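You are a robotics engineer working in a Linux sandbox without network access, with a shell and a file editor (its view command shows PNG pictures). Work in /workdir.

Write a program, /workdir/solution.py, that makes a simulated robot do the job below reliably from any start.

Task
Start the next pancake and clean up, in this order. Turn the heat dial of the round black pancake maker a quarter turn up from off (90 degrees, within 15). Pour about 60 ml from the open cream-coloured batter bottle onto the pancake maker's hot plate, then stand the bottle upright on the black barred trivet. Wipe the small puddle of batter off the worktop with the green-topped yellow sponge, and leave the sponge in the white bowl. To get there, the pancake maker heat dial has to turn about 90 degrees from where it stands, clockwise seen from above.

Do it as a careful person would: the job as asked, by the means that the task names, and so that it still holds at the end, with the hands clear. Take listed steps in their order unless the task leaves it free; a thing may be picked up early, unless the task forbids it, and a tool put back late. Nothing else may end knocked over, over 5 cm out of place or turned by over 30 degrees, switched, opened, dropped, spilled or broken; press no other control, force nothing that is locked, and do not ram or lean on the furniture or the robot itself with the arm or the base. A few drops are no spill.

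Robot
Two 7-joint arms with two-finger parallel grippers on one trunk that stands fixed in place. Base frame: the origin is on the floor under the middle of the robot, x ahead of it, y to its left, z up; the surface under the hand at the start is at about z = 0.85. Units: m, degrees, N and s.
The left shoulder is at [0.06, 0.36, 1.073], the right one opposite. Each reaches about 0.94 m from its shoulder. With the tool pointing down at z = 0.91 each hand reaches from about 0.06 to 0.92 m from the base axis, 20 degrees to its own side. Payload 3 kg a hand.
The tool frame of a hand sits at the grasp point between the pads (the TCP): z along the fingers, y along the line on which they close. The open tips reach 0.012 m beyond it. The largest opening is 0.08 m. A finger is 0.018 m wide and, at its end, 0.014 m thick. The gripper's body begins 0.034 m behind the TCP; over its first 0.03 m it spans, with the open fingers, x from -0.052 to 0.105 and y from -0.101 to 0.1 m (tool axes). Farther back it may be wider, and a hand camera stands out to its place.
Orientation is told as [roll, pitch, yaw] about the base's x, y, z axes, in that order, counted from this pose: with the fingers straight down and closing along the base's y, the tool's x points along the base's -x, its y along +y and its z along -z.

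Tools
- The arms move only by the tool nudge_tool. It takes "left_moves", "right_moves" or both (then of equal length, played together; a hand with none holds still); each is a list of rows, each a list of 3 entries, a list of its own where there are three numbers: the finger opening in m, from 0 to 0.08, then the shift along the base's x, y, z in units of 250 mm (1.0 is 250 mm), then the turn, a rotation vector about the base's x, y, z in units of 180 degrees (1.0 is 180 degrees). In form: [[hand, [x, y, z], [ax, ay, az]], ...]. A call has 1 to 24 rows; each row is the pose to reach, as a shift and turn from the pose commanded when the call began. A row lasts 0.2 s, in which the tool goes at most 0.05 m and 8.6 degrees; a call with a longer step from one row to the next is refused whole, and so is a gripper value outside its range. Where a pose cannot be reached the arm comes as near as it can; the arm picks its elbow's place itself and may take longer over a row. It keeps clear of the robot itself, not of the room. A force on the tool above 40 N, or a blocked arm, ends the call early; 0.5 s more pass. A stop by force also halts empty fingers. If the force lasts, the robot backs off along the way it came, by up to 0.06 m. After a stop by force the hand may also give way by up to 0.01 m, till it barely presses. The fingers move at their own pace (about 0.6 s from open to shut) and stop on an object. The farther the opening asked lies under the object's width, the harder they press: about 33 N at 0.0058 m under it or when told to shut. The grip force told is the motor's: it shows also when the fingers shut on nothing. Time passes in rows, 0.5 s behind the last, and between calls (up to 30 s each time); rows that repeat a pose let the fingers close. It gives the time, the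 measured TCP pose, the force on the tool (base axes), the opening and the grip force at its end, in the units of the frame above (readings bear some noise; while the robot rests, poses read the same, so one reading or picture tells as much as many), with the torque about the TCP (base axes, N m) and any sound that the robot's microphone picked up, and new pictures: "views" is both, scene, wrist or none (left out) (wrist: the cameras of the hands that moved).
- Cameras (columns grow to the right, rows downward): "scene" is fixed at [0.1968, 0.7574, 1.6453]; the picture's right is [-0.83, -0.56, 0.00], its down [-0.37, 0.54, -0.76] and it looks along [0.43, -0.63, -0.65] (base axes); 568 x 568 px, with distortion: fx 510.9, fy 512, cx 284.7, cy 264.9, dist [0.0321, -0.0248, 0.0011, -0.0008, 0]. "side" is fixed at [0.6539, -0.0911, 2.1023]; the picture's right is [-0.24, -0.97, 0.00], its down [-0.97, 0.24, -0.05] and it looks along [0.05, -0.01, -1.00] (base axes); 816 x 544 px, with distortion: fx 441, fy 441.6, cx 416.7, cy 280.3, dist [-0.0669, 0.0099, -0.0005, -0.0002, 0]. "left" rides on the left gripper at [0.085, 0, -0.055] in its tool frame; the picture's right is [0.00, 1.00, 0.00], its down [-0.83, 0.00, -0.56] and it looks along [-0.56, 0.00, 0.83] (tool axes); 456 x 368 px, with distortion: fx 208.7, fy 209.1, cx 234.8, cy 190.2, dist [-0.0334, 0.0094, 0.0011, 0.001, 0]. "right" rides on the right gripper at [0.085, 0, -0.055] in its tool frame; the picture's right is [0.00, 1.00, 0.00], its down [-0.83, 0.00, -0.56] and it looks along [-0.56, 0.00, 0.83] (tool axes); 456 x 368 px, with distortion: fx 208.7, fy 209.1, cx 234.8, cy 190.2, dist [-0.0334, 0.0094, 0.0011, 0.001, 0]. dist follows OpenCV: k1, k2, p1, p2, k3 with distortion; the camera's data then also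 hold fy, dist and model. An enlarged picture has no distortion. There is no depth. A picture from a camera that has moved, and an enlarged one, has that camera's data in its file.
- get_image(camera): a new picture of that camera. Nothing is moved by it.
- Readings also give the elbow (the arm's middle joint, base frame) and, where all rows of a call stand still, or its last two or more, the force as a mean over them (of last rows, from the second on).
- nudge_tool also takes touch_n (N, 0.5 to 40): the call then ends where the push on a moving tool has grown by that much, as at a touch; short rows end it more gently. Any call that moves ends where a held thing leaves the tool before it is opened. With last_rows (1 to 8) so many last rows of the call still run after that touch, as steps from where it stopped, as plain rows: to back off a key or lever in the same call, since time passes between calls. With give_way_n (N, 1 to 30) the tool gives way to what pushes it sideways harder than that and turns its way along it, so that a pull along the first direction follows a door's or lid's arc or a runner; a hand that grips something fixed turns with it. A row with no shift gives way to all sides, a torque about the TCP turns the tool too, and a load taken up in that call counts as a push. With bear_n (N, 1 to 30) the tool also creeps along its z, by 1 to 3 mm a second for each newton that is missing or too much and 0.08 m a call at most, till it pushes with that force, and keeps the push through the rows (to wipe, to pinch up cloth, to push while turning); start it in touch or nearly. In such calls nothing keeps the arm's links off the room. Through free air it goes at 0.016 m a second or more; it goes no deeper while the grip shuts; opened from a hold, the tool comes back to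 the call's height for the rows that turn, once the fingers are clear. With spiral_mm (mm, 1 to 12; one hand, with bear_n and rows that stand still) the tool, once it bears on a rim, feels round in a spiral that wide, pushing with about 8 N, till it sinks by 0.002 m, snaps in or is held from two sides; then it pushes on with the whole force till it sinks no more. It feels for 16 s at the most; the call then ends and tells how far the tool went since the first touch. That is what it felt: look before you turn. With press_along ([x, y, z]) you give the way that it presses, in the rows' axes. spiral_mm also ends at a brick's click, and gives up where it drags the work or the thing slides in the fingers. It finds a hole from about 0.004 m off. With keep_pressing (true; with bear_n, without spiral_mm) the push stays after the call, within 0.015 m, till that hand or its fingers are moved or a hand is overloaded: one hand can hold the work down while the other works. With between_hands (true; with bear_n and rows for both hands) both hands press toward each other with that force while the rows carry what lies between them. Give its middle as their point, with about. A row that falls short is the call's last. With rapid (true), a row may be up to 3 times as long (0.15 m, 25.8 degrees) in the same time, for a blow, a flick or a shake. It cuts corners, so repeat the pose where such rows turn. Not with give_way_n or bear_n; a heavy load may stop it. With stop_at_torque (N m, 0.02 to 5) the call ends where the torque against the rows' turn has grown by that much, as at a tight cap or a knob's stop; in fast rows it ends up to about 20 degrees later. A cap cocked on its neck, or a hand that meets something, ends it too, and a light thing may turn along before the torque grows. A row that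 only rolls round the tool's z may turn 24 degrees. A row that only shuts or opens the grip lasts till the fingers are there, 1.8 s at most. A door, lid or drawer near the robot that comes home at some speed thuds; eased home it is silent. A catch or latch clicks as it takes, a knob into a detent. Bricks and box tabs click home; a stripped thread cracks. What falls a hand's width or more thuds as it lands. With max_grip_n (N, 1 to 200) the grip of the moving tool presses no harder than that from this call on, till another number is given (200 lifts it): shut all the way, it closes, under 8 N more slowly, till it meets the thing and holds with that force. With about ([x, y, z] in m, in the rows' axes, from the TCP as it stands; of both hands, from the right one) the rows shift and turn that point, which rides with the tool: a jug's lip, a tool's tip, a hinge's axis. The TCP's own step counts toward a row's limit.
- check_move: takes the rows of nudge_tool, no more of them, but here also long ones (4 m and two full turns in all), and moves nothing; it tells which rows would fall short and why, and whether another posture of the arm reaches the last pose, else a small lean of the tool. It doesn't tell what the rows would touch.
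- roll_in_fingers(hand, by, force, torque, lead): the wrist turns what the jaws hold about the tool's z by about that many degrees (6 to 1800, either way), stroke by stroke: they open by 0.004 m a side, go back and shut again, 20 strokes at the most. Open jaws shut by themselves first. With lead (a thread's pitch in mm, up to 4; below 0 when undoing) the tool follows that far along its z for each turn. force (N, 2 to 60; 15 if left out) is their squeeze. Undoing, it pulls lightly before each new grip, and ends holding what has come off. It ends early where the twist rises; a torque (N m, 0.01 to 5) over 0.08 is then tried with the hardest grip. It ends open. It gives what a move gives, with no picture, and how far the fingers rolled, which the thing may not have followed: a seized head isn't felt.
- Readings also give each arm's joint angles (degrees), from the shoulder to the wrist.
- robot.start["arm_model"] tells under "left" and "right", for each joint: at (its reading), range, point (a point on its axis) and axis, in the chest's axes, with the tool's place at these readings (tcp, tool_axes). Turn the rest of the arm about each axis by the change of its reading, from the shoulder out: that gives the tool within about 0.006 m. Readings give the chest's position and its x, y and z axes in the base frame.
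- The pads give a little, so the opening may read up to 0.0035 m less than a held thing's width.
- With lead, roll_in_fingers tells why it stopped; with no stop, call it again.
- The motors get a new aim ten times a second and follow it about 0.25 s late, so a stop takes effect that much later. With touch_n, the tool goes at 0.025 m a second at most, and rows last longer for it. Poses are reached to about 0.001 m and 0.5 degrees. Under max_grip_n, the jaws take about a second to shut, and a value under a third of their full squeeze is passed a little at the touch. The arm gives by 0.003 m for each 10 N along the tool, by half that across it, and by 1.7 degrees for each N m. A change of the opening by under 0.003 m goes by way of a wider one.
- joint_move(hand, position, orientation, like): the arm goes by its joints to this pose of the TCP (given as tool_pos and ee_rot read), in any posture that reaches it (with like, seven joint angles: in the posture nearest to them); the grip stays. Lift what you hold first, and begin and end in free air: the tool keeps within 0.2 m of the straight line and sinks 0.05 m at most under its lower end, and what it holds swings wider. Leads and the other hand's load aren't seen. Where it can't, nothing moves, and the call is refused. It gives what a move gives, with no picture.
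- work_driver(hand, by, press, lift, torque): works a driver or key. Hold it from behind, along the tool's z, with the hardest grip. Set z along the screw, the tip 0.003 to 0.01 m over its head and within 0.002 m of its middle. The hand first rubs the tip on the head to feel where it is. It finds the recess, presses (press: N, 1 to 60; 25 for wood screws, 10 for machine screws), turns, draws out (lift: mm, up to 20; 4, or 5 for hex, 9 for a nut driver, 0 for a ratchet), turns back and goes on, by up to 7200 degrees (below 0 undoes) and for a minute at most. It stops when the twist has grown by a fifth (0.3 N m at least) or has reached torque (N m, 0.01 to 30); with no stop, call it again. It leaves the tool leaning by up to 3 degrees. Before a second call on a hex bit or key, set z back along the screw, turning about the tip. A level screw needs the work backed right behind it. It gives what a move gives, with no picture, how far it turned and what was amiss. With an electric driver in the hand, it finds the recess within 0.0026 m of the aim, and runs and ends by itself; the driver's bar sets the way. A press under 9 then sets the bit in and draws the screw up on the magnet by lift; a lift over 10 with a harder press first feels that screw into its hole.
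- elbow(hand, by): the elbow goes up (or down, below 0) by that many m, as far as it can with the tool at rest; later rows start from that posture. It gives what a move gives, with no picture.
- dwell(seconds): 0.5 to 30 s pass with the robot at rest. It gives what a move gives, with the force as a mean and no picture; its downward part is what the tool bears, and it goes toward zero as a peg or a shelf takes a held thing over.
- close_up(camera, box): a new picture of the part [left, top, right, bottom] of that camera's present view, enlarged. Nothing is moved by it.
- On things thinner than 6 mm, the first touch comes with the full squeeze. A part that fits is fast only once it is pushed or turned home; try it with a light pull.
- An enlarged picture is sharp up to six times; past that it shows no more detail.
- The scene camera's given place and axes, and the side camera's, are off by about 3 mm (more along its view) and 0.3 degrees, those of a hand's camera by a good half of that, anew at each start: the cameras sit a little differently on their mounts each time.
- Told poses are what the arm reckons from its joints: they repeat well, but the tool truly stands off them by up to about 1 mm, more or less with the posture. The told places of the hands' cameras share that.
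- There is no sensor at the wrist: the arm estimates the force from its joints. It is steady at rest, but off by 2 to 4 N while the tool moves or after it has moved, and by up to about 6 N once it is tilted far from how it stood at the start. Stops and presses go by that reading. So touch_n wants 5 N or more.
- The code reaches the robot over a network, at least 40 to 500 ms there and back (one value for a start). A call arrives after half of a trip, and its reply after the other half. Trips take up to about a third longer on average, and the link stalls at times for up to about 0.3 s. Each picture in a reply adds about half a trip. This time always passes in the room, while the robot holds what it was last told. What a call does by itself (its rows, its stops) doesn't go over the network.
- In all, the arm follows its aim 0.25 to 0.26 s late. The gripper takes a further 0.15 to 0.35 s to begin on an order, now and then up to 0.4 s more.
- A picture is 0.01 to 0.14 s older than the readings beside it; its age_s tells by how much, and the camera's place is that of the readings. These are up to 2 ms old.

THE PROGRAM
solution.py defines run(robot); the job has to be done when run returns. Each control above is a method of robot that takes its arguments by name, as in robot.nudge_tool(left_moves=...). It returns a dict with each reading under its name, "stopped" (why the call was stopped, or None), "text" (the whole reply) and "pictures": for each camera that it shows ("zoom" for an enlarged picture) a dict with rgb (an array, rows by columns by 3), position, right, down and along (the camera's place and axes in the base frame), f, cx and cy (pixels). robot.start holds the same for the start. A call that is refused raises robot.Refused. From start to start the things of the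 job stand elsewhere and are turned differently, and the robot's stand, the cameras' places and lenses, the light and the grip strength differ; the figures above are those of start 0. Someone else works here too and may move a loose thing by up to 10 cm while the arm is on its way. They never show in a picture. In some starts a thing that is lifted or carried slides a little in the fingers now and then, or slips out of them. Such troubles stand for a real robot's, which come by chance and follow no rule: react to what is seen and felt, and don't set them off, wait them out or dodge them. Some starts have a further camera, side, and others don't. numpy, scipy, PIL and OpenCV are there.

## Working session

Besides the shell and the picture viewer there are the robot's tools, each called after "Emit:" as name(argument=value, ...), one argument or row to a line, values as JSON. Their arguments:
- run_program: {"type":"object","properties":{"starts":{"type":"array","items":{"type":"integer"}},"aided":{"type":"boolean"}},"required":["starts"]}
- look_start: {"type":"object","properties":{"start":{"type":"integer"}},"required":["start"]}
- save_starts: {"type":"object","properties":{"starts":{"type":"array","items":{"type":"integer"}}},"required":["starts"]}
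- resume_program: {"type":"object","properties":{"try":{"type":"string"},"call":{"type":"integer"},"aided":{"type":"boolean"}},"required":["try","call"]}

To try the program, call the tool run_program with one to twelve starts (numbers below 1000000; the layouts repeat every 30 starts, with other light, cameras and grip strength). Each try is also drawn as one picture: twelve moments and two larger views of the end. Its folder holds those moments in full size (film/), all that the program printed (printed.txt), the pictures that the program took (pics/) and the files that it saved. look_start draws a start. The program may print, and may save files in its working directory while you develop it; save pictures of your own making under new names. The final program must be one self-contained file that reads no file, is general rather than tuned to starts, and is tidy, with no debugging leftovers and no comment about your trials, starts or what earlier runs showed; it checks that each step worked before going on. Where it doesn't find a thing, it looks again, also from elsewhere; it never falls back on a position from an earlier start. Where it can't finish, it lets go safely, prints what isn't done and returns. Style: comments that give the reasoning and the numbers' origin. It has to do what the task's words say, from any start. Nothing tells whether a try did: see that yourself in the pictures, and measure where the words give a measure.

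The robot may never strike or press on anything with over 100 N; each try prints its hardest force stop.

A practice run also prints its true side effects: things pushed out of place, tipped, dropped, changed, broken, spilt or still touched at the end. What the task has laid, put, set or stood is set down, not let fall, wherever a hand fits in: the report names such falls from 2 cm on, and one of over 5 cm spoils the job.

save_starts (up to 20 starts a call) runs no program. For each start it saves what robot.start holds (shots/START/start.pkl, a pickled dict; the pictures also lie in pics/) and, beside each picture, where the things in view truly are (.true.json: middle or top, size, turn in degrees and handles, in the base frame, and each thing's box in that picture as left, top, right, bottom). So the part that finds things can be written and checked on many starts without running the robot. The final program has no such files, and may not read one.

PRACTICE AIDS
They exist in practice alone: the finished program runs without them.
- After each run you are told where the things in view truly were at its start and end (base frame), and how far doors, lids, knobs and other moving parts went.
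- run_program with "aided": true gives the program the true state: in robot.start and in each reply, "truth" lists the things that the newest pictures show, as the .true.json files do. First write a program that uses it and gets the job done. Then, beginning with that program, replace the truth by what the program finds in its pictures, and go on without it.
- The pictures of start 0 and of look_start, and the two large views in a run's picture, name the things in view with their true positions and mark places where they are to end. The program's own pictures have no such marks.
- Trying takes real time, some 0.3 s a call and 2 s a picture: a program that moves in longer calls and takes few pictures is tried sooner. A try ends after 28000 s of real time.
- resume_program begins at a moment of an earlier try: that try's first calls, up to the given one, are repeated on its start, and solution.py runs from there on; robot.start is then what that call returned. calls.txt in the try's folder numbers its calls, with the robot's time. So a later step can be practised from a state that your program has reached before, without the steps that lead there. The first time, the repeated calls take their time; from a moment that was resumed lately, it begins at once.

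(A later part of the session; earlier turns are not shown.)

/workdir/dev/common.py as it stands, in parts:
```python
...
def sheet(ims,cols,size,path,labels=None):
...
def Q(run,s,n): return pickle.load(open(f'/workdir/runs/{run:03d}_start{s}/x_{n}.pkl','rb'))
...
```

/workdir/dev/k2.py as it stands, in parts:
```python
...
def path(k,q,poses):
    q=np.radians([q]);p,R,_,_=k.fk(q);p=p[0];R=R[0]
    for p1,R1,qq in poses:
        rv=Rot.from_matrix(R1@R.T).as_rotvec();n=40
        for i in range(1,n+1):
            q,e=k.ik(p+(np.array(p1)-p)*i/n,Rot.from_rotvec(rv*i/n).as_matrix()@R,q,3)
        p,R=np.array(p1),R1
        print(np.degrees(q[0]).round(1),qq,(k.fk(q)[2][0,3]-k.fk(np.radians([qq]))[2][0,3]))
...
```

Emit:
run_program(
  starts=[8,26,6,19,12,11,13,9],
  aided=true,
)

```text
start 8: the program ran to its end; ended at 190 s after 143 calls; force stops 0; side effects: sponge was laid on the spill, not wiped over it; picture: runs/014_start8/film.png
truly, at the start (base frame, m): pancake maker heat dial middle [0.606, 0.291, 0.894], turned to 0.0 degrees (shut 0.0, open 180.0); batter bottle middle [0.482, -0.083, 0.956], turned -86.0 degrees; pancake maker middle [0.759, 0.245, 0.883], turned 163.0 degrees; trivet middle [0.56, -0.35, 0.859], turned 180.0 degrees; sponge middle [0.69, -0.25, 0.866]; cereal bowl middle [0.83, -0.503, 0.884], turned 167.0 degrees
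truly, at the end (base frame, m): pancake maker heat dial middle [0.606, 0.291, 0.894], turned to 0.0 degrees (shut 0.0, open 180.0); batter bottle middle [0.482, -0.082, 0.956], turned -77.0 degrees; pancake maker middle [0.759, 0.245, 0.883], turned 163.0 degrees; trivet middle [0.56, -0.35, 0.859], turned 180.0 degrees; sponge middle [0.69, -0.25, 0.866]; cereal bowl middle [0.83, -0.503, 0.884], turned 167.0 degrees; pancake maker plug middle [0.465, -0.05, 0.632], turned -90.0 degrees; pancake maker cord middle [0.456, 0.092, 0.656]; pancake middle [0.856, -0.15, 0.86]; dinner plate middle [0.855, -0.15, 0.861], turned 180.0 degrees
truly, parts that move: pancake maker heat dial turns from 0 (shut) to 180 (open) degrees: 0 at the start, 0 to 0 on the way, 0 at the end

start 26: the program ran to its end; ended at 189 s after 140 calls; force stops 0; side effects: sponge was laid on the spill, not wiped over it; picture: runs/014_start26/film.png
truly, at the start (base frame, m): pancake maker heat dial middle [0.556, 0.292, 0.894], turned to 0.0 degrees (shut 0.0, open 180.0); batter bottle middle [0.461, -0.073, 0.956], turned -116.0 degrees; pancake maker middle [0.709, 0.245, 0.883], turned 163.0 degrees; trivet middle [0.53, -0.402, 0.859], turned -89.0 degrees; sponge middle [0.452, -0.259, 0.866]; cereal bowl middle [0.716, -0.523, 0.884], turned 97.0 degrees
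truly, at the end (base frame, m): pancake maker heat dial middle [0.556, 0.292, 0.894], turned to 0.0 degrees (shut 0.0, open 180.0); batter bottle middle [0.433, -0.054, 0.956], turned -125.0 degrees; pancake maker middle [0.709, 0.245, 0.883], turned 163.0 degrees; trivet middle [0.53, -0.402, 0.859], turned -89.0 degrees; sponge middle [0.452, -0.259, 0.866]; cereal bowl middle [0.716, -0.523, 0.884], turned 97.0 degrees; pancake maker plug middle [0.415, -0.05, 0.632], turned -90.0 degrees; pancake maker cord middle [0.406, 0.092, 0.656]; pancake middle [0.806, -0.15, 0.86]; dinner plate middle [0.805, -0.15, 0.861], turned 180.0 degrees
truly, parts that move: pancake maker heat dial turns from 0 (shut) to 180 (open) degrees: 0 at the start, 0 to 0 on the way, 0 at the end

start 6: the program ran to its end; ended at 198 s after 140 calls; force stops 0; side effects: sponge was laid on the spill, not wiped over it; picture: runs/014_start6/film.png
truly, at the start (base frame, m): pancake maker heat dial middle [0.606, 0.292, 0.894], turned to 0.0 degrees (shut 0.0, open 180.0); batter bottle middle [0.484, -0.143, 0.956], turned -179.0 degrees; pancake maker middle [0.759, 0.245, 0.883], turned 163.0 degrees; trivet middle [0.539, -0.502, 0.859], turned -180.0 degrees; sponge middle [0.568, -0.301, 0.866]; cereal bowl middle [0.772, -0.465, 0.884], turned 101.0 degrees
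truly, at the end (base frame, m): pancake maker heat dial middle [0.606, 0.292, 0.894], turned to 0.0 degrees (shut 0.0, open 180.0); batter bottle middle [0.484, -0.142, 0.956], turned 163.0 degrees; pancake maker middle [0.759, 0.245, 0.883], turned 163.0 degrees; trivet middle [0.539, -0.502, 0.859], turned -180.0 degrees; sponge middle [0.568, -0.301, 0.866]; cereal bowl middle [0.772, -0.465, 0.884], turned 101.0 degrees; pancake maker cord middle [0.456, 0.092, 0.656]; pancake middle [0.856, -0.15, 0.86]; dinner plate middle [0.855, -0.15, 0.861], turned 180.0 degrees
truly, parts that move: pancake maker heat dial turns from 0 (shut) to 180 (open) degrees: 0 at the start, 0 to 0 on the way, 0 at the end

start 19: the program ran to its end; ended at 213 s after 137 calls; force stops 0; side effects: sponge was laid on the spill, not wiped over it; picture: runs/014_start19/film.png
truly, at the start (base frame, m): pancake maker heat dial middle [0.556, 0.342, 0.894], turned to 0.0 degrees (shut 0.0, open 180.0); batter bottle middle [0.443, -0.135, 0.956], turned -119.0 degrees; pancake maker middle [0.709, 0.295, 0.883], turned 163.0 degrees; trivet middle [0.51, -0.3, 0.859], turned -180.0 degrees; sponge middle [0.64, -0.2, 0.866]; cereal bowl middle [0.732, -0.379, 0.884], turned -133.0 degrees
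truly, at the end (base frame, m): pancake maker heat dial middle [0.556, 0.342, 0.894], turned to 0.0 degrees (shut 0.0, open 180.0); batter bottle middle [0.443, -0.136, 0.956], turned -108.0 degrees; pancake maker middle [0.709, 0.295, 0.883], turned 163.0 degrees; trivet middle [0.51, -0.3, 0.859], turned -180.0 degrees; sponge middle [0.64, -0.2, 0.866]; cereal bowl middle [0.732, -0.379, 0.884], turned -133.0 degrees; pancake maker plug middle [0.415, 0.0, 0.632], turned -90.0 degrees; pancake maker cord middle [0.406, 0.142, 0.656]; pancake middle [0.806, -0.1, 0.86]; dinner plate middle [0.805, -0.1, 0.861], turned -180.0 degrees
truly, parts that move: pancake maker heat dial turns from 0 (shut) to 180 (open) degrees: 0 at the start, 0 to 0 on the way, 0 at the end

start 12: the program ran to its end; ended at 187 s after 143 calls; force stops 0; side effects: sponge was laid on the spill, not wiped over it; picture: runs/014_start12/film.png
truly, at the start (base frame, m): pancake maker heat dial middle [0.506, 0.342, 0.894], turned to 0.0 degrees (shut 0.0, open 180.0); batter bottle middle [0.413, -0.08, 0.956], turned -180.0 degrees; pancake maker middle [0.659, 0.295, 0.883], turned 163.0 degrees; trivet middle [0.447, -0.365, 0.859], turned 82.0 degrees; sponge middle [0.642, -0.369, 0.866]; cereal bowl middle [0.894, -0.413, 0.884], turned 78.0 degrees
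truly, at the end (base frame, m): pancake maker heat dial middle [0.506, 0.342, 0.894], turned to 0.0 degrees (shut 0.0, open 180.0); batter bottle middle [0.414, -0.08, 0.956], turned -172.0 degrees; pancake maker middle [0.659, 0.295, 0.883], turned 163.0 degrees; trivet middle [0.447, -0.365, 0.859], turned 82.0 degrees; sponge middle [0.642, -0.369, 0.866]; cereal bowl middle [0.894, -0.413, 0.884], turned 78.0 degrees; pancake maker cord middle [0.356, 0.142, 0.656]; pancake middle [0.756, -0.1, 0.86]; dinner plate middle [0.755, -0.1, 0.861], turned 180.0 degrees
truly, parts that move: pancake maker heat dial turns from 0 (shut) to 180 (open) degrees: 0 at the start, 0 to 0 on the way, 0 at the end

start 11: the program ran to its end; ended at 191 s after 143 calls; force stops 0; side effects: batter is still touched; sponge was laid on the spill, not wiped over it; picture: runs/014_start11/film.png
truly, at the start (base frame, m): pancake maker heat dial middle [0.606, 0.342, 0.894], turned to 0.0 degrees (shut 0.0, open 180.0); batter bottle middle [0.522, -0.029, 0.956], turned 9.0 degrees; pancake maker middle [0.759, 0.295, 0.883], turned 163.0 degrees; trivet middle [0.585, -0.484, 0.859], turned -94.0 degrees; sponge middle [0.603, -0.259, 0.866]; cereal bowl middle [0.93, -0.419, 0.884], turned -151.0 degrees
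truly, at the end (base frame, m): pancake maker heat dial middle [0.606, 0.342, 0.894], turned to 0.0 degrees (shut 0.0, open 180.0); batter bottle middle [0.501, -0.003, 0.956], turned 10.0 degrees; pancake maker middle [0.759, 0.295, 0.883], turned 163.0 degrees; trivet middle [0.585, -0.484, 0.859], turned -94.0 degrees; sponge middle [0.603, -0.259, 0.866]; cereal bowl middle [0.93, -0.419, 0.884], turned -151.0 degrees; pancake maker cord middle [0.456, 0.142, 0.656]; pancake middle [0.856, -0.1, 0.86]; dinner plate middle [0.855, -0.1, 0.861], turned 180.0 degrees
truly, parts that move: pancake maker heat dial turns from 0 (shut) to 180 (open) degrees: 0 at the start, 0 to 0 on the way, 0 at the end

start 13: the program ran to its end; ended at 177 s after 137 calls; force stops 0; side effects: sponge was laid on the spill, not wiped over it; picture: runs/014_start13/film.png
truly, at the start (base frame, m): pancake maker heat dial middle [0.456, 0.441, 0.894], turned to 0.0 degrees (shut 0.0, open 180.0); batter bottle middle [0.353, -0.119, 0.956], turned 39.0 degrees; pancake maker middle [0.609, 0.395, 0.883], turned 163.0 degrees; trivet middle [0.418, -0.335, 0.859], turned -32.0 degrees; sponge middle [0.54, -0.1, 0.866]; cereal bowl middle [0.765, -0.251, 0.884], turned -34.0 degrees; pancake middle [0.706, 0.0, 0.86]; dinner plate middle [0.705, 0.0, 0.861], turned 180.0 degrees
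truly, at the end (base frame, m): pancake maker heat dial middle [0.456, 0.441, 0.894], turned to 0.0 degrees (shut 0.0, open 180.0); batter bottle middle [0.353, -0.119, 0.956], turned 55.0 degrees; pancake maker middle [0.609, 0.395, 0.883], turned 163.0 degrees; trivet middle [0.418, -0.335, 0.859], turned -32.0 degrees; sponge middle [0.54, -0.1, 0.866]; cereal bowl middle [0.765, -0.251, 0.884], turned -34.0 degrees; pancake middle [0.706, 0.0, 0.86]; dinner plate middle [0.705, 0.0, 0.861], turned 180.0 degrees; pancake maker cord middle [0.306, 0.242, 0.656]
truly, parts that move: pancake maker heat dial turns from 0 (shut) to 180 (open) degrees: 0 at the start, 0 to 0 on the way, 0 at the end

start 9: the program ran to its end; ended at 191 s after 140 calls; force stops 0; side effects: sponge was laid on the spill, not wiped over it; picture: runs/014_start9/film.png
truly, at the start (base frame, m): pancake maker heat dial middle [0.556, 0.341, 0.894], turned to 0.0 degrees (shut 0.0, open 180.0); batter bottle middle [0.472, 0.009, 0.956], turned 134.0 degrees; pancake maker middle [0.709, 0.295, 0.883], turned 163.0 degrees; trivet middle [0.507, -0.45, 0.859], turned 105.0 degrees; sponge middle [0.504, -0.238, 0.866]; cereal bowl middle [0.908, -0.429, 0.884], turned 82.0 degrees; pancake middle [0.806, -0.1, 0.86]; dinner plate middle [0.805, -0.1, 0.861], turned 180.0 degrees
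truly, at the end (base frame, m): pancake maker heat dial middle [0.556, 0.341, 0.894], turned to 0.0 degrees (shut 0.0, open 180.0); batter bottle middle [0.476, 0.006, 0.956], turned 140.0 degrees; pancake maker middle [0.709, 0.295, 0.883], turned 163.0 degrees; trivet middle [0.507, -0.45, 0.859], turned 105.0 degrees; sponge middle [0.504, -0.238, 0.866]; cereal bowl middle [0.908, -0.429, 0.884], turned 82.0 degrees; pancake maker cord middle [0.406, 0.142, 0.656]; pancake maker plug middle [0.415, 0.0, 0.632], turned -90.0 degrees; pancake middle [0.806, -0.1, 0.86]; dinner plate middle [0.805, -0.1, 0.861], turned 180.0 degrees
truly, parts that move: pancake maker heat dial turns from 0 (shut) to 180 (open) degrees: 0 at the start, 0 to 0 on the way, 0 at the end
```

```bash
cd /workdir && cat > dev/g1.py <<'EOF'
import glob,sys
R=[]
for f in glob.glob(f'/workdir/runs/{sys.argv[1]}_*/printed.txt'):
    s=f.split('start')[1].split('/')[0]
    for l in open(f):
        if l.startswith('D '):
            d=eval(l[2:].replace('np.float64',''));d['s']=s;R.append(d)
per=float(sys.argv[2])
for d in sorted(R,key=lambda d:(d['s1']['yaw']-d['a'])%per):
    print('%3s rel %5.1f -> %5.1f sh %.3f mg %3d o %s z1 %.4f y1 %.4f z2 %.4f y2 %.4f tilt %d %s'%(d['s'],(d['s1']['yaw']-d['a'])%per,(d['s2']['yaw']-d['a'])%per,d['short'],d['mg'],' '.join('%.4f'%o for o in d['o']),d['s1']['rel'][2],d['s1']['rel'][1],d['s2']['rel'][2],d['s2']['rel'][1],d['s2']['tilt'],'XXXX' if d['o'][2]<.068 else ''))
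EOF
python3 dev/g1.py 014 30
```

```text
 19 rel   0.1 ->   0.1 sh 0.022 mg 200 o 0.0771 0.0771 0.0771 z1 0.0219 y1 0.0003 z2 0.0221 y2 0.0002 tilt 0 
  8 rel   0.2 ->   0.2 sh 0.016 mg  16 o 0.0797 0.0797 0.0797 z1 0.0182 y1 -0.0005 z2 0.0180 y2 -0.0000 tilt 0 
 11 rel   0.4 ->   0.4 sh 0.022 mg 200 o 0.0794 0.0794 0.0794 z1 0.0180 y1 0.0002 z2 0.0180 y2 -0.0004 tilt 0 
 13 rel   1.2 ->   1.2 sh 0.022 mg 200 o 0.0775 0.0775 0.0775 z1 0.0218 y1 0.0003 z2 0.0216 y2 -0.0003 tilt 0 
 11 rel   1.6 ->   1.6 sh 0.016 mg 200 o 0.0795 0.0795 0.0795 z1 0.0179 y1 0.0002 z2 0.0179 y2 0.0009 tilt 0 
 11 rel   1.7 ->   1.7 sh 0.016 mg 200 o 0.0795 0.0795 0.0795 z1 0.0181 y1 0.0005 z2 0.0179 y2 0.0009 tilt 0 
 11 rel   1.9 ->   1.9 sh 0.016 mg 200 o 0.0794 0.0794 0.0794 z1 0.0184 y1 -0.0002 z2 0.0181 y2 0.0003 tilt 0 
  9 rel   1.9 ->   1.9 sh 0.016 mg  16 o 0.0797 0.0797 0.0797 z1 0.0188 y1 0.0001 z2 0.0195 y2 -0.0001 tilt 0 
 11 rel   3.4 ->   3.4 sh 0.022 mg 200 o 0.0770 0.0770 0.0770 z1 0.0222 y1 0.0002 z2 0.0227 y2 0.0006 tilt 0 
 13 rel   3.9 ->   3.9 sh 0.022 mg 200 o 0.0775 0.0775 0.0775 z1 0.0216 y1 0.0002 z2 0.0222 y2 -0.0001 tilt 0 
 26 rel   3.9 ->   3.9 sh 0.016 mg  16 o 0.0799 0.0799 0.0799 z1 0.0194 y1 -0.0002 z2 0.0190 y2 -0.0003 tilt 0 
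 11 rel   4.0 ->   4.0 sh 0.016 mg 200 o 0.0795 0.0795 0.0795 z1 0.0182 y1 0.0001 z2 0.0183 y2 0.0009 tilt 0 
  9 rel   4.1 ->   4.1 sh 0.016 mg  16 o 0.0797 0.0797 0.0797 z1 0.0199 y1 0.0001 z2 0.0194 y2 0.0005 tilt 0 
 19 rel   4.4 ->   4.4 sh 0.022 mg 200 o 0.0777 0.0777 0.0777 z1 0.0212 y1 -0.0008 z2 0.0215 y2 0.0001 tilt 0 
  6 rel   5.2 ->   5.2 sh 0.022 mg 200 o 0.0781 0.0781 0.0781 z1 0.0218 y1 -0.0000 z2 0.0217 y2 0.0001 tilt 0 
  8 rel   5.2 ->   5.2 sh 0.022 mg  16 o 0.0783 0.0783 0.0783 z1 0.0214 y1 0.0006 z2 0.0219 y2 -0.0005 tilt 0 
  6 rel   5.6 ->   5.6 sh 0.016 mg  16 o 0.0797 0.0797 0.0797 z1 0.0187 y1 0.0000 z2 0.0185 y2 0.0007 tilt 0 
  6 rel   5.8 ->   5.8 sh 0.016 mg 200 o 0.0797 0.0797 0.0797 z1 0.0191 y1 0.0001 z2 0.0196 y2 0.0004 tilt 0 
 26 rel   6.2 ->   6.2 sh 0.016 mg  16 o 0.0796 0.0796 0.0796 z1 0.0194 y1 -0.0001 z2 0.0197 y2 -0.0002 tilt 0 
  9 rel   6.7 ->   6.7 sh 0.016 mg  16 o 0.0794 0.0794 0.0794 z1 0.0203 y1 0.0003 z2 0.0203 y2 0.0001 tilt 0 
 13 rel   8.6 ->   8.6 sh 0.016 mg  16 o 0.0798 0.0798 0.0798 z1 0.0204 y1 -0.0001 z2 0.0204 y2 0.0006 tilt 0 
  6 rel   9.1 ->   9.1 sh 0.016 mg 200 o 0.0797 0.0797 0.0797 z1 0.0198 y1 0.0001 z2 0.0204 y2 0.0005 tilt 0 
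 26 rel   9.6 ->   8.6 sh 0.022 mg 200 o 0.0781 0.0778 0.0778 z1 0.0219 y1 -0.0002 z2 0.0236 y2 -0.0004 tilt 0 
 12 rel   9.8 ->   9.8 sh 0.016 mg  16 o 0.0797 0.0797 0.0797 z1 0.0198 y1 -0.0000 z2 0.0197 y2 -0.0002 tilt 0 
 13 rel  10.5 ->  10.5 sh 0.022 mg  16 o 0.0787 0.0787 0.0787 z1 0.0219 y1 0.0002 z2 0.0222 y2 0.0004 tilt 0 
 13 rel  10.6 ->   7.6 sh 0.016 mg 200 o 0.0770 0.0770 0.0770 z1 0.0214 y1 0.0010 z2 0.0243 y2 -0.0002 tilt 0 
  8 rel  10.6 ->   9.6 sh 0.022 mg 200 o 0.0787 0.0787 0.0787 z1 0.0219 y1 -0.0002 z2 0.0221 y2 -0.0005 tilt 0 
  8 rel  10.6 ->  10.6 sh 0.016 mg  16 o 0.0798 0.0797 0.0797 z1 0.0219 y1 -0.0001 z2 0.0214 y2 0.0003 tilt 0 
 19 rel  10.7 ->  10.7 sh 0.016 mg  16 o 0.0795 0.0795 0.0795 z1 0.0205 y1 -0.0005 z2 0.0210 y2 -0.0000 tilt 0 
  9 rel  10.8 ->   9.8 sh 0.016 mg  16 o 0.0797 0.0790 0.0790 z1 0.0224 y1 -0.0001 z2 0.0227 y2 -0.0002 tilt 0 
 19 rel  10.9 ->  14.9 sh 0.022 mg 200 o 0.0654 0.0000 0.0000 z1 0.0251 y1 0.0000 z2 0.0354 y2 -0.0003 tilt 0 XXXX
  9 rel  11.1 ->   7.1 sh 0.016 mg 200 o 0.0776 0.0772 0.0772 z1 0.0217 y1 0.0001 z2 0.0241 y2 -0.0006 tilt 0 
 26 rel  11.2 ->  11.2 sh 0.022 mg  16 o 0.0796 0.0796 0.0796 z1 0.0219 y1 -0.0002 z2 0.0224 y2 0.0002 tilt 0 
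  6 rel  11.4 ->  10.4 sh 0.022 mg 200 o 0.0784 0.0784 0.0784 z1 0.0215 y1 0.0000 z2 0.0230 y2 0.0005 tilt 0 
 26 rel  11.4 ->   8.4 sh 0.022 mg 200 o 0.0774 0.0767 0.0767 z1 0.0227 y1 0.0004 z2 0.0253 y2 -0.0014 tilt 0 
 19 rel  11.9 ->  10.9 sh 0.016 mg  16 o 0.0795 0.0795 0.0795 z1 0.0209 y1 0.0003 z2 0.0216 y2 -0.0005 tilt 0 
 12 rel  12.2 ->   8.2 sh 0.016 mg 200 o 0.0772 0.0772 0.0772 z1 0.0207 y1 -0.0002 z2 0.0233 y2 -0.0011 tilt 0 
 26 rel  12.3 ->  12.3 sh 0.022 mg  16 o 0.0796 0.0796 0.0796 z1 0.0226 y1 0.0003 z2 0.0228 y2 0.0002 tilt 0 
 12 rel  12.4 ->  12.4 sh 0.016 mg  16 o 0.0799 0.0797 0.0797 z1 0.0211 y1 -0.0004 z2 0.0220 y2 -0.0001 tilt 0 
 12 rel  12.6 ->   6.6 sh 0.022 mg 200 o 0.0753 0.0753 0.0753 z1 0.0226 y1 -0.0008 z2 0.0270 y2 -0.0007 tilt 0 
 11 rel  12.6 ->   6.6 sh 0.022 mg 200 o 0.0760 0.0757 0.0757 z1 0.0222 y1 0.0004 z2 0.0257 y2 -0.0003 tilt 0 
  6 rel  12.7 ->  10.7 sh 0.016 mg 200 o 0.0787 0.0787 0.0787 z1 0.0219 y1 0.0003 z2 0.0228 y2 -0.0000 tilt 0 
  8 rel  12.7 ->  11.7 sh 0.016 mg  16 o 0.0793 0.0793 0.0793 z1 0.0228 y1 0.0004 z2 0.0233 y2 -0.0002 tilt 0 
  9 rel  13.0 ->   5.0 sh 0.022 mg 200 o 0.0752 0.0742 0.0742 z1 0.0241 y1 -0.0004 z2 0.0306 y2 -0.0012 tilt 3 
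 26 rel  13.1 ->   7.1 sh 0.022 mg 200 o 0.0763 0.0752 0.0752 z1 0.0234 y1 -0.0001 z2 0.0288 y2 -0.0010 tilt 4 
 19 rel  13.3 ->  12.3 sh 0.022 mg  16 o 0.0795 0.0795 0.0795 z1 0.0221 y1 -0.0002 z2 0.0215 y2 -0.0002 tilt 0 
  8 rel  13.4 ->   9.4 sh 0.022 mg 200 o 0.0771 0.0764 0.0764 z1 0.0236 y1 -0.0003 z2 0.0268 y2 -0.0013 tilt 0 
  6 rel  13.5 ->   9.5 sh 0.022 mg 200 o 0.0772 0.0772 0.0772 z1 0.0226 y1 0.0004 z2 0.0249 y2 -0.0004 tilt 0 
  9 rel  13.6 ->   3.6 sh 0.022 mg 200 o 0.0760 0.0752 0.0738 z1 0.0231 y1 -0.0007 z2 0.0311 y2 -0.0008 tilt 7 
 12 rel  13.6 ->   7.6 sh 0.016 mg 200 o 0.0756 0.0756 0.0756 z1 0.0228 y1 -0.0003 z2 0.0264 y2 -0.0010 tilt 0 
 12 rel  13.6 ->   7.6 sh 0.016 mg 200 o 0.0756 0.0756 0.0756 z1 0.0224 y1 -0.0004 z2 0.0261 y2 -0.0015 tilt 0 
  6 rel  13.9 ->   8.9 sh 0.022 mg  16 o 0.0797 0.0760 0.0760 z1 0.0232 y1 -0.0003 z2 0.0278 y2 -0.0005 tilt 5 
  6 rel  14.5 ->  16.5 sh 0.016 mg 200 o 0.0670 0.0000 0.0000 z1 0.0232 y1 0.0001 z2 0.0344 y2 -0.0001 tilt 0 XXXX
  8 rel  14.5 ->  14.5 sh 0.016 mg  16 o 0.0776 0.0640 0.0640 z1 0.0238 y1 -0.0008 z2 0.0386 y2 -0.0001 tilt 0 XXXX
 13 rel  14.8 ->  15.8 sh 0.016 mg 200 o 0.0642 0.0000 0.0000 z1 0.0233 y1 -0.0003 z2 0.0375 y2 0.0001 tilt 0 XXXX
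 19 rel  14.8 ->  14.8 sh 0.016 mg  16 o 0.0789 0.0720 0.0687 z1 0.0226 y1 -0.0005 z2 0.0318 y2 -0.0008 tilt 0 
 13 rel  15.0 ->  22.0 sh 0.016 mg 200 o 0.0756 0.0755 0.0755 z1 0.0227 y1 -0.0001 z2 0.0276 y2 0.0013 tilt 0 
 19 rel  15.0 ->  15.0 sh 0.022 mg 200 o 0.0657 0.0000 0.0000 z1 0.0224 y1 -0.0007 z2 0.0348 y2 -0.0011 tilt 0 XXXX
  9 rel  15.2 ->  18.2 sh 0.022 mg  16 o 0.0544 0.0000 0.0000 z1 0.0248 y1 0.0001 z2 0.0542 y2 0.0015 tilt 0 XXXX
 13 rel  15.3 ->  18.3 sh 0.016 mg 200 o 0.0637 0.0000 0.0000 z1 0.0236 y1 0.0005 z2 0.0408 y2 0.0001 tilt 0 XXXX
 26 rel  15.4 ->   3.4 sh 0.022 mg 200 o 0.0641 0.0000 0.0000 z1 0.0238 y1 0.0001 z2 0.0417 y2 -0.0013 tilt 0 XXXX
  6 rel  15.5 ->  14.5 sh 0.016 mg  16 o 0.0747 0.0642 0.0642 z1 0.0232 y1 0.0001 z2 0.0378 y2 -0.0005 tilt 0 XXXX
 11 rel  16.0 ->  23.0 sh 0.022 mg 200 o 0.0747 0.0746 0.0746 z1 0.0232 y1 -0.0004 z2 0.0275 y2 0.0011 tilt 0 
 26 rel  16.1 ->  21.1 sh 0.016 mg 200 o 0.0763 0.0760 0.0760 z1 0.0240 y1 -0.0002 z2 0.0276 y2 0.0004 tilt 1 
 26 rel  16.5 ->  22.5 sh 0.016 mg  16 o 0.0796 0.0785 0.0752 z1 0.0230 y1 -0.0007 z2 0.0295 y2 0.0010 tilt 5 
  6 rel  16.6 ->  20.6 sh 0.016 mg 200 o 0.0775 0.0775 0.0775 z1 0.0223 y1 -0.0005 z2 0.0252 y2 0.0004 tilt 0 
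 12 rel  16.6 ->  22.6 sh 0.016 mg 200 o 0.0756 0.0753 0.0753 z1 0.0219 y1 -0.0003 z2 0.0270 y2 -0.0001 tilt 0 
  8 rel  16.6 ->  20.6 sh 0.016 mg 200 o 0.0766 0.0766 0.0766 z1 0.0232 y1 -0.0007 z2 0.0260 y2 0.0005 tilt 0 
  8 rel  16.7 ->  20.7 sh 0.016 mg 200 o 0.0774 0.0774 0.0774 z1 0.0224 y1 -0.0006 z2 0.0243 y2 0.0000 tilt 0 
  8 rel  17.3 ->  17.3 sh 0.022 mg  16 o 0.0796 0.0796 0.0796 z1 0.0228 y1 -0.0006 z2 0.0228 y2 -0.0002 tilt 0 
 19 rel  17.4 ->  20.4 sh 0.022 mg 200 o 0.0774 0.0774 0.0774 z1 0.0224 y1 0.0001 z2 0.0246 y2 0.0004 tilt 0 
 11 rel  17.7 ->  17.7 sh 0.016 mg  16 o 0.0795 0.0795 0.0795 z1 0.0225 y1 0.0001 z2 0.0218 y2 -0.0006 tilt 0 
 13 rel  17.9 ->  17.9 sh 0.022 mg  16 o 0.0795 0.0795 0.0795 z1 0.0224 y1 0.0003 z2 0.0225 y2 -0.0001 tilt 0 
 19 rel  18.0 ->  20.0 sh 0.022 mg 200 o 0.0780 0.0780 0.0780 z1 0.0219 y1 -0.0001 z2 0.0235 y2 0.0001 tilt 0 
 19 rel  18.0 ->  18.0 sh 0.022 mg  16 o 0.0792 0.0792 0.0792 z1 0.0217 y1 0.0002 z2 0.0221 y2 -0.0004 tilt 0 
  9 rel  18.5 ->  23.5 sh 0.016 mg 200 o 0.0767 0.0761 0.0761 z1 0.0220 y1 -0.0002 z2 0.0265 y2 0.0005 tilt 0 
 12 rel  18.8 ->  22.8 sh 0.022 mg 200 o 0.0770 0.0770 0.0770 z1 0.0211 y1 -0.0011 z2 0.0235 y2 -0.0002 tilt 0 
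  8 rel  19.0 ->  19.0 sh 0.022 mg  16 o 0.0793 0.0793 0.0793 z1 0.0213 y1 -0.0004 z2 0.0218 y2 -0.0007 tilt 0 
 19 rel  19.0 ->  20.0 sh 0.022 mg 200 o 0.0777 0.0777 0.0777 z1 0.0221 y1 -0.0001 z2 0.0238 y2 -0.0004 tilt 0 
 19 rel  19.2 ->  19.2 sh 0.016 mg  16 o 0.0795 0.0795 0.0795 z1 0.0203 y1 -0.0006 z2 0.0207 y2 -0.0007 tilt 0 
  6 rel  19.4 ->  19.4 sh 0.022 mg  16 o 0.0797 0.0797 0.0797 z1 0.0214 y1 -0.0005 z2 0.0214 y2 -0.0009 tilt 0 
 12 rel  19.5 ->  22.5 sh 0.022 mg 200 o 0.0772 0.0767 0.0767 z1 0.0223 y1 -0.0003 z2 0.0243 y2 0.0002 tilt 0 
  6 rel  19.8 ->  20.8 sh 0.022 mg 200 o 0.0790 0.0790 0.0790 z1 0.0204 y1 -0.0005 z2 0.0217 y2 -0.0003 tilt 0 
  9 rel  19.9 ->  23.9 sh 0.022 mg 200 o 0.0770 0.0763 0.0763 z1 0.0232 y1 -0.0007 z2 0.0259 y2 0.0001 tilt 0 
 11 rel  20.0 ->  20.0 sh 0.016 mg  16 o 0.0798 0.0798 0.0798 z1 0.0206 y1 -0.0001 z2 0.0208 y2 -0.0008 tilt 0 
 19 rel  20.3 ->  20.3 sh 0.016 mg 200 o 0.0795 0.0795 0.0795 z1 0.0206 y1 -0.0006 z2 0.0198 y2 -0.0006 tilt 0 
 26 rel  20.3 ->  21.3 sh 0.022 mg  16 o 0.0788 0.0788 0.0788 z1 0.0226 y1 -0.0005 z2 0.0218 y2 -0.0007 tilt 0 
 12 rel  20.3 ->  20.3 sh 0.016 mg  16 o 0.0794 0.0794 0.0794 z1 0.0205 y1 -0.0013 z2 0.0205 y2 -0.0000 tilt 0 
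 13 rel  20.9 ->  21.9 sh 0.022 mg 200 o 0.0782 0.0780 0.0780 z1 0.0224 y1 0.0003 z2 0.0226 y2 0.0001 tilt 0 
 26 rel  20.9 ->  20.9 sh 0.016 mg 200 o 0.0792 0.0792 0.0792 z1 0.0210 y1 -0.0003 z2 0.0215 y2 -0.0004 tilt 0 
 13 rel  21.0 ->  22.0 sh 0.016 mg 200 o 0.0794 0.0792 0.0792 z1 0.0200 y1 -0.0001 z2 0.0205 y2 -0.0001 tilt 0 
 12 rel  21.1 ->  22.1 sh 0.022 mg 200 o 0.0780 0.0778 0.0778 z1 0.0218 y1 -0.0005 z2 0.0223 y2 -0.0008 tilt 0 
 11 rel  21.1 ->  23.1 sh 0.016 mg 200 o 0.0786 0.0781 0.0781 z1 0.0200 y1 -0.0009 z2 0.0213 y2 -0.0002 tilt 0 
  6 rel  22.3 ->  22.3 sh 0.022 mg 200 o 0.0790 0.0790 0.0790 z1 0.0213 y1 -0.0001 z2 0.0212 y2 -0.0007 tilt 0 
  8 rel  22.4 ->  22.4 sh 0.016 mg  16 o 0.0797 0.0797 0.0797 z1 0.0201 y1 -0.0000 z2 0.0205 y2 -0.0007 tilt 0 
  9 rel  22.6 ->  22.6 sh 0.016 mg  16 o 0.0797 0.0797 0.0797 z1 0.0210 y1 -0.0008 z2 0.0205 y2 -0.0011 tilt 0 
  9 rel  22.9 ->  22.9 sh 0.016 mg 200 o 0.0796 0.0796 0.0796 z1 0.0206 y1 -0.0006 z2 0.0204 y2 -0.0003 tilt 0 
 12 rel  23.5 ->  23.5 sh 0.016 mg 200 o 0.0794 0.0794 0.0794 z1 0.0192 y1 -0.0003 z2 0.0186 y2 -0.0008 tilt 0 
 12 rel  23.8 ->  23.8 sh 0.016 mg  16 o 0.0797 0.0797 0.0797 z1 0.0186 y1 -0.0003 z2 0.0182 y2 -0.0008 tilt 0 
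  8 rel  24.5 ->  24.5 sh 0.022 mg 200 o 0.0783 0.0783 0.0783 z1 0.0217 y1 0.0001 z2 0.0208 y2 -0.0004 tilt 0 
 26 rel  25.4 ->  25.4 sh 0.022 mg  16 o 0.0785 0.0785 0.0785 z1 0.0218 y1 -0.0001 z2 0.0222 y2 -0.0006 tilt 0 
  9 rel  25.6 ->  25.6 sh 0.016 mg 200 o 0.0796 0.0796 0.0796 z1 0.0195 y1 -0.0008 z2 0.0198 y2 0.0000 tilt 0 
 11 rel  26.0 ->  26.0 sh 0.022 mg  16 o 0.0779 0.0779 0.0779 z1 0.0212 y1 -0.0010 z2 0.0218 y2 0.0004 tilt 0 
 11 rel  26.2 ->  26.2 sh 0.022 mg  16 o 0.0771 0.0771 0.0771 z1 0.0229 y1 -0.0011 z2 0.0232 y2 0.0003 tilt 0 
  8 rel  27.0 ->  27.0 sh 0.022 mg  16 o 0.0787 0.0787 0.0787 z1 0.0207 y1 0.0007 z2 0.0211 y2 -0.0008 tilt 0 
 12 rel  27.0 ->  26.0 sh 0.016 mg  16 o 0.0797 0.0797 0.0797 z1 0.0184 y1 -0.0007 z2 0.0183 y2 -0.0011 tilt 0 
 13 rel  27.6 ->  27.6 sh 0.016 mg 200 o 0.0794 0.0794 0.0794 z1 0.0180 y1 -0.0002 z2 0.0186 y2 -0.0007 tilt 0 
 13 rel  27.7 ->  27.7 sh 0.016 mg 200 o 0.0794 0.0794 0.0794 z1 0.0191 y1 0.0002 z2 0.0190 y2 0.0002 tilt 0 
 11 rel  28.1 ->  28.1 sh 0.016 mg 200 o 0.0794 0.0794 0.0794 z1 0.0176 y1 -0.0001 z2 0.0177 y2 0.0004 tilt 0 
 13 rel  28.8 ->  28.8 sh 0.016 mg  16 o 0.0798 0.0798 0.0798 z1 0.0186 y1 0.0003 z2 0.0180 y2 0.0007 tilt 0 
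 26 rel  29.3 ->  29.3 sh 0.016 mg 200 o 0.0796 0.0796 0.0796 z1 0.0185 y1 -0.0006 z2 0.0187 y2 -0.0001 tilt 0 
  9 rel  29.6 ->  29.6 sh 0.022 mg 200 o 0.0796 0.0796 0.0796 z1 0.0186 y1 -0.0001 z2 0.0193 y2 -0.0003 tilt 0 
```

```bash
cd /workdir && python3 -c "
import sys;sys.path.insert(0,'dev')
from common import *
ims=[]
for s in [1,7,11,26]:
    ims+=[Q(13,s,'s1_'+c)['rgb'] for c in ('scene','left','right')]
sheet(ims,3,(520,440),'view/a.png')
"
```

```text
(no output)
```

View /workdir/view/a.png

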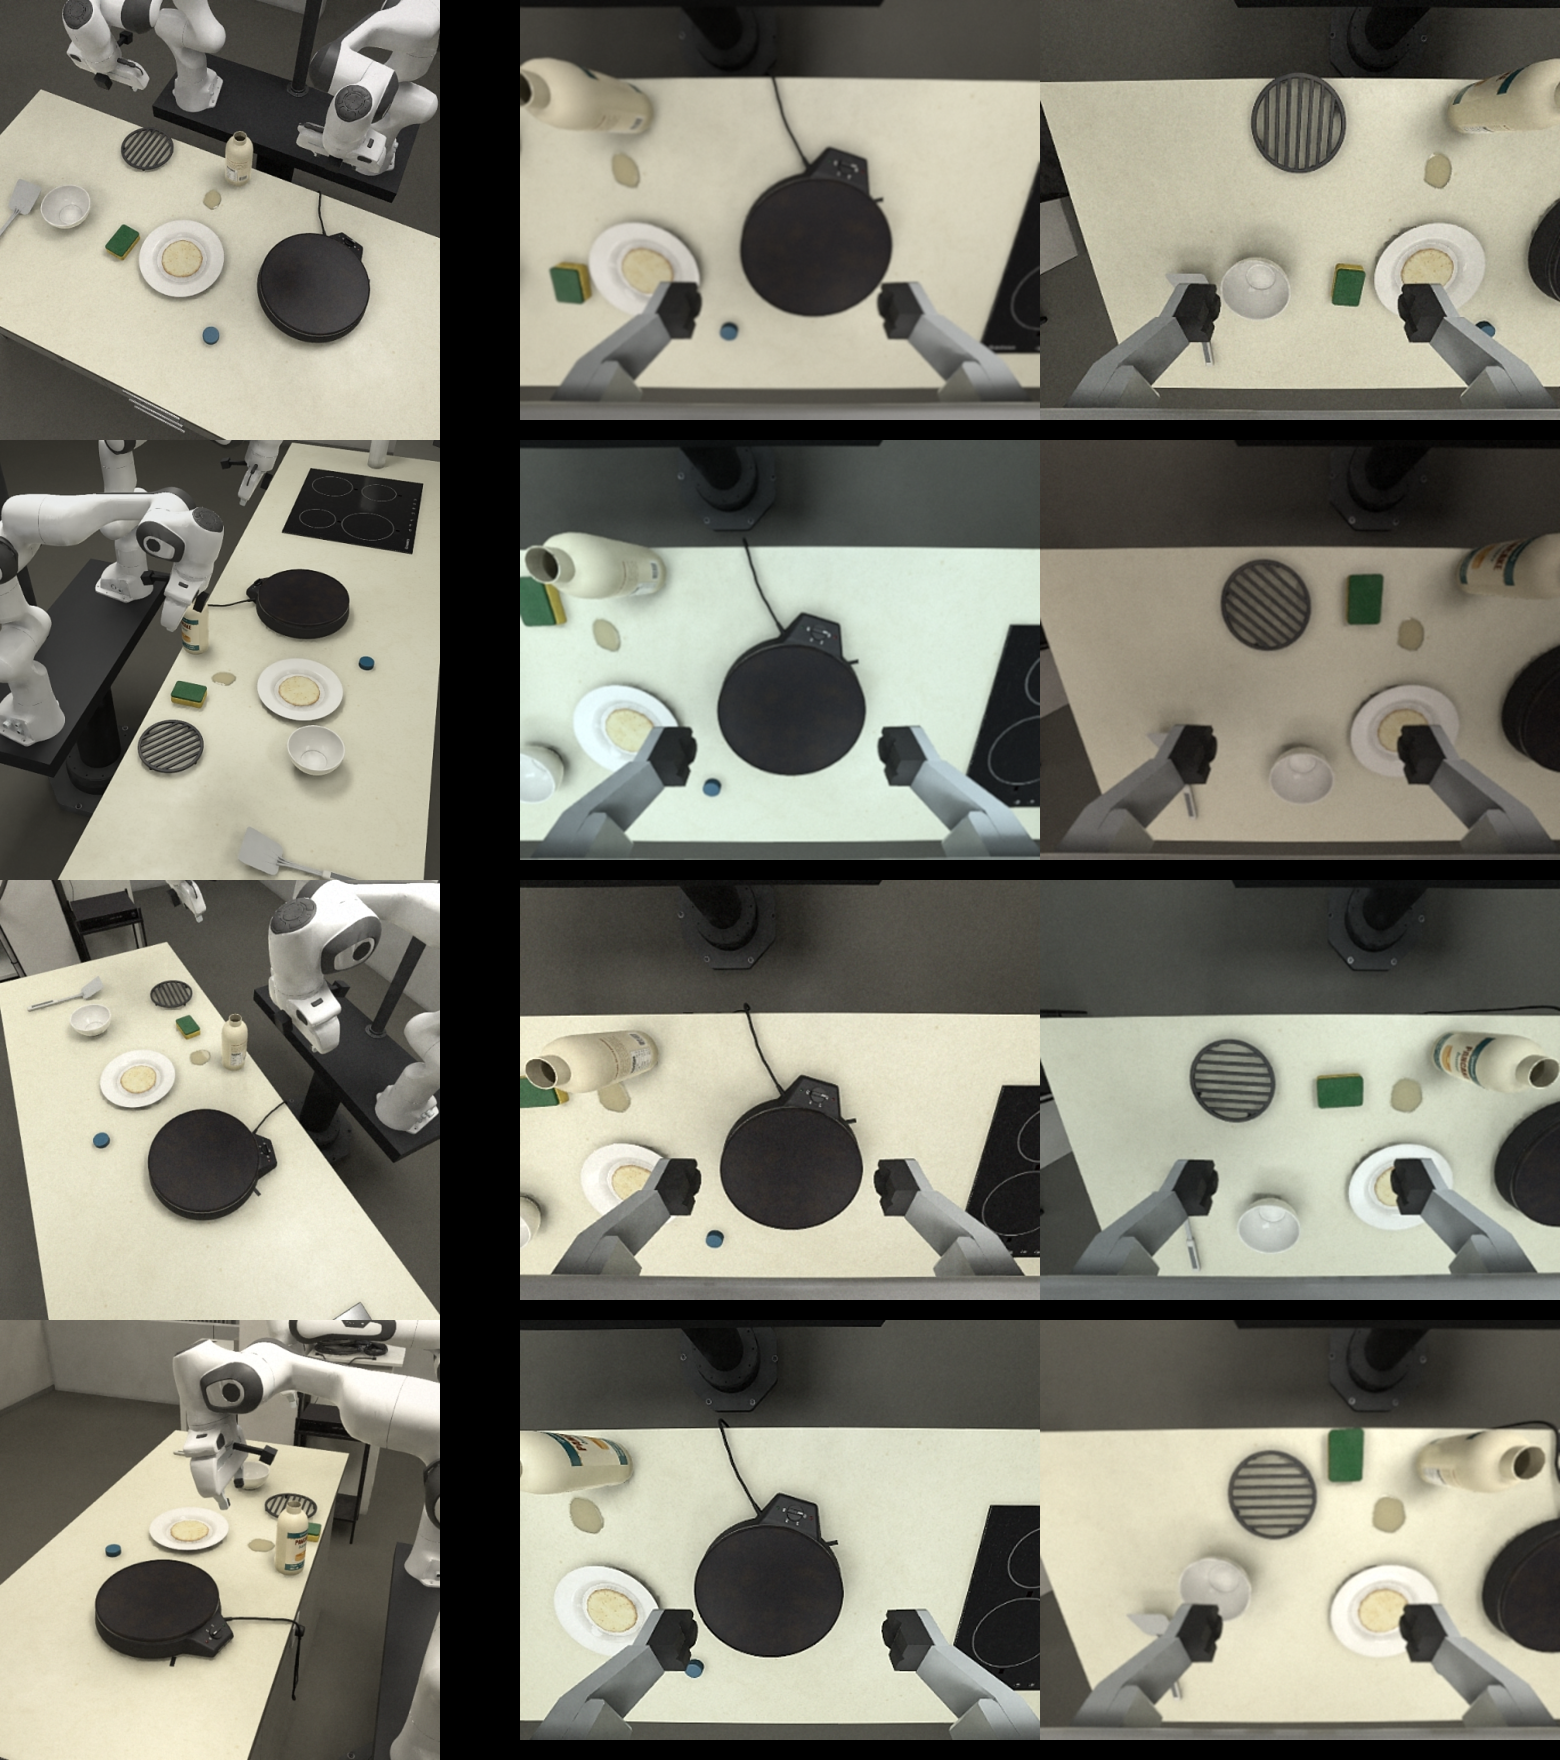

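```bash
cd /workdir && python3 -c "
import sys;sys.path.insert(0,'dev')
from common import *
tags='b0 b1 b2 b3 b5 b7 t0 t1 t2 t3 w0 w1 w2 w3 w4 w5 w6 o0 o1 o3'.split()
for s,f in ((11,'a'),(13,'b')):
  sheet([Q(13,s,t+'_right')['rgb'] for t in tags],5,(380,307),f'view/{f}.png',tags)
"
```

```text
(no output)
```

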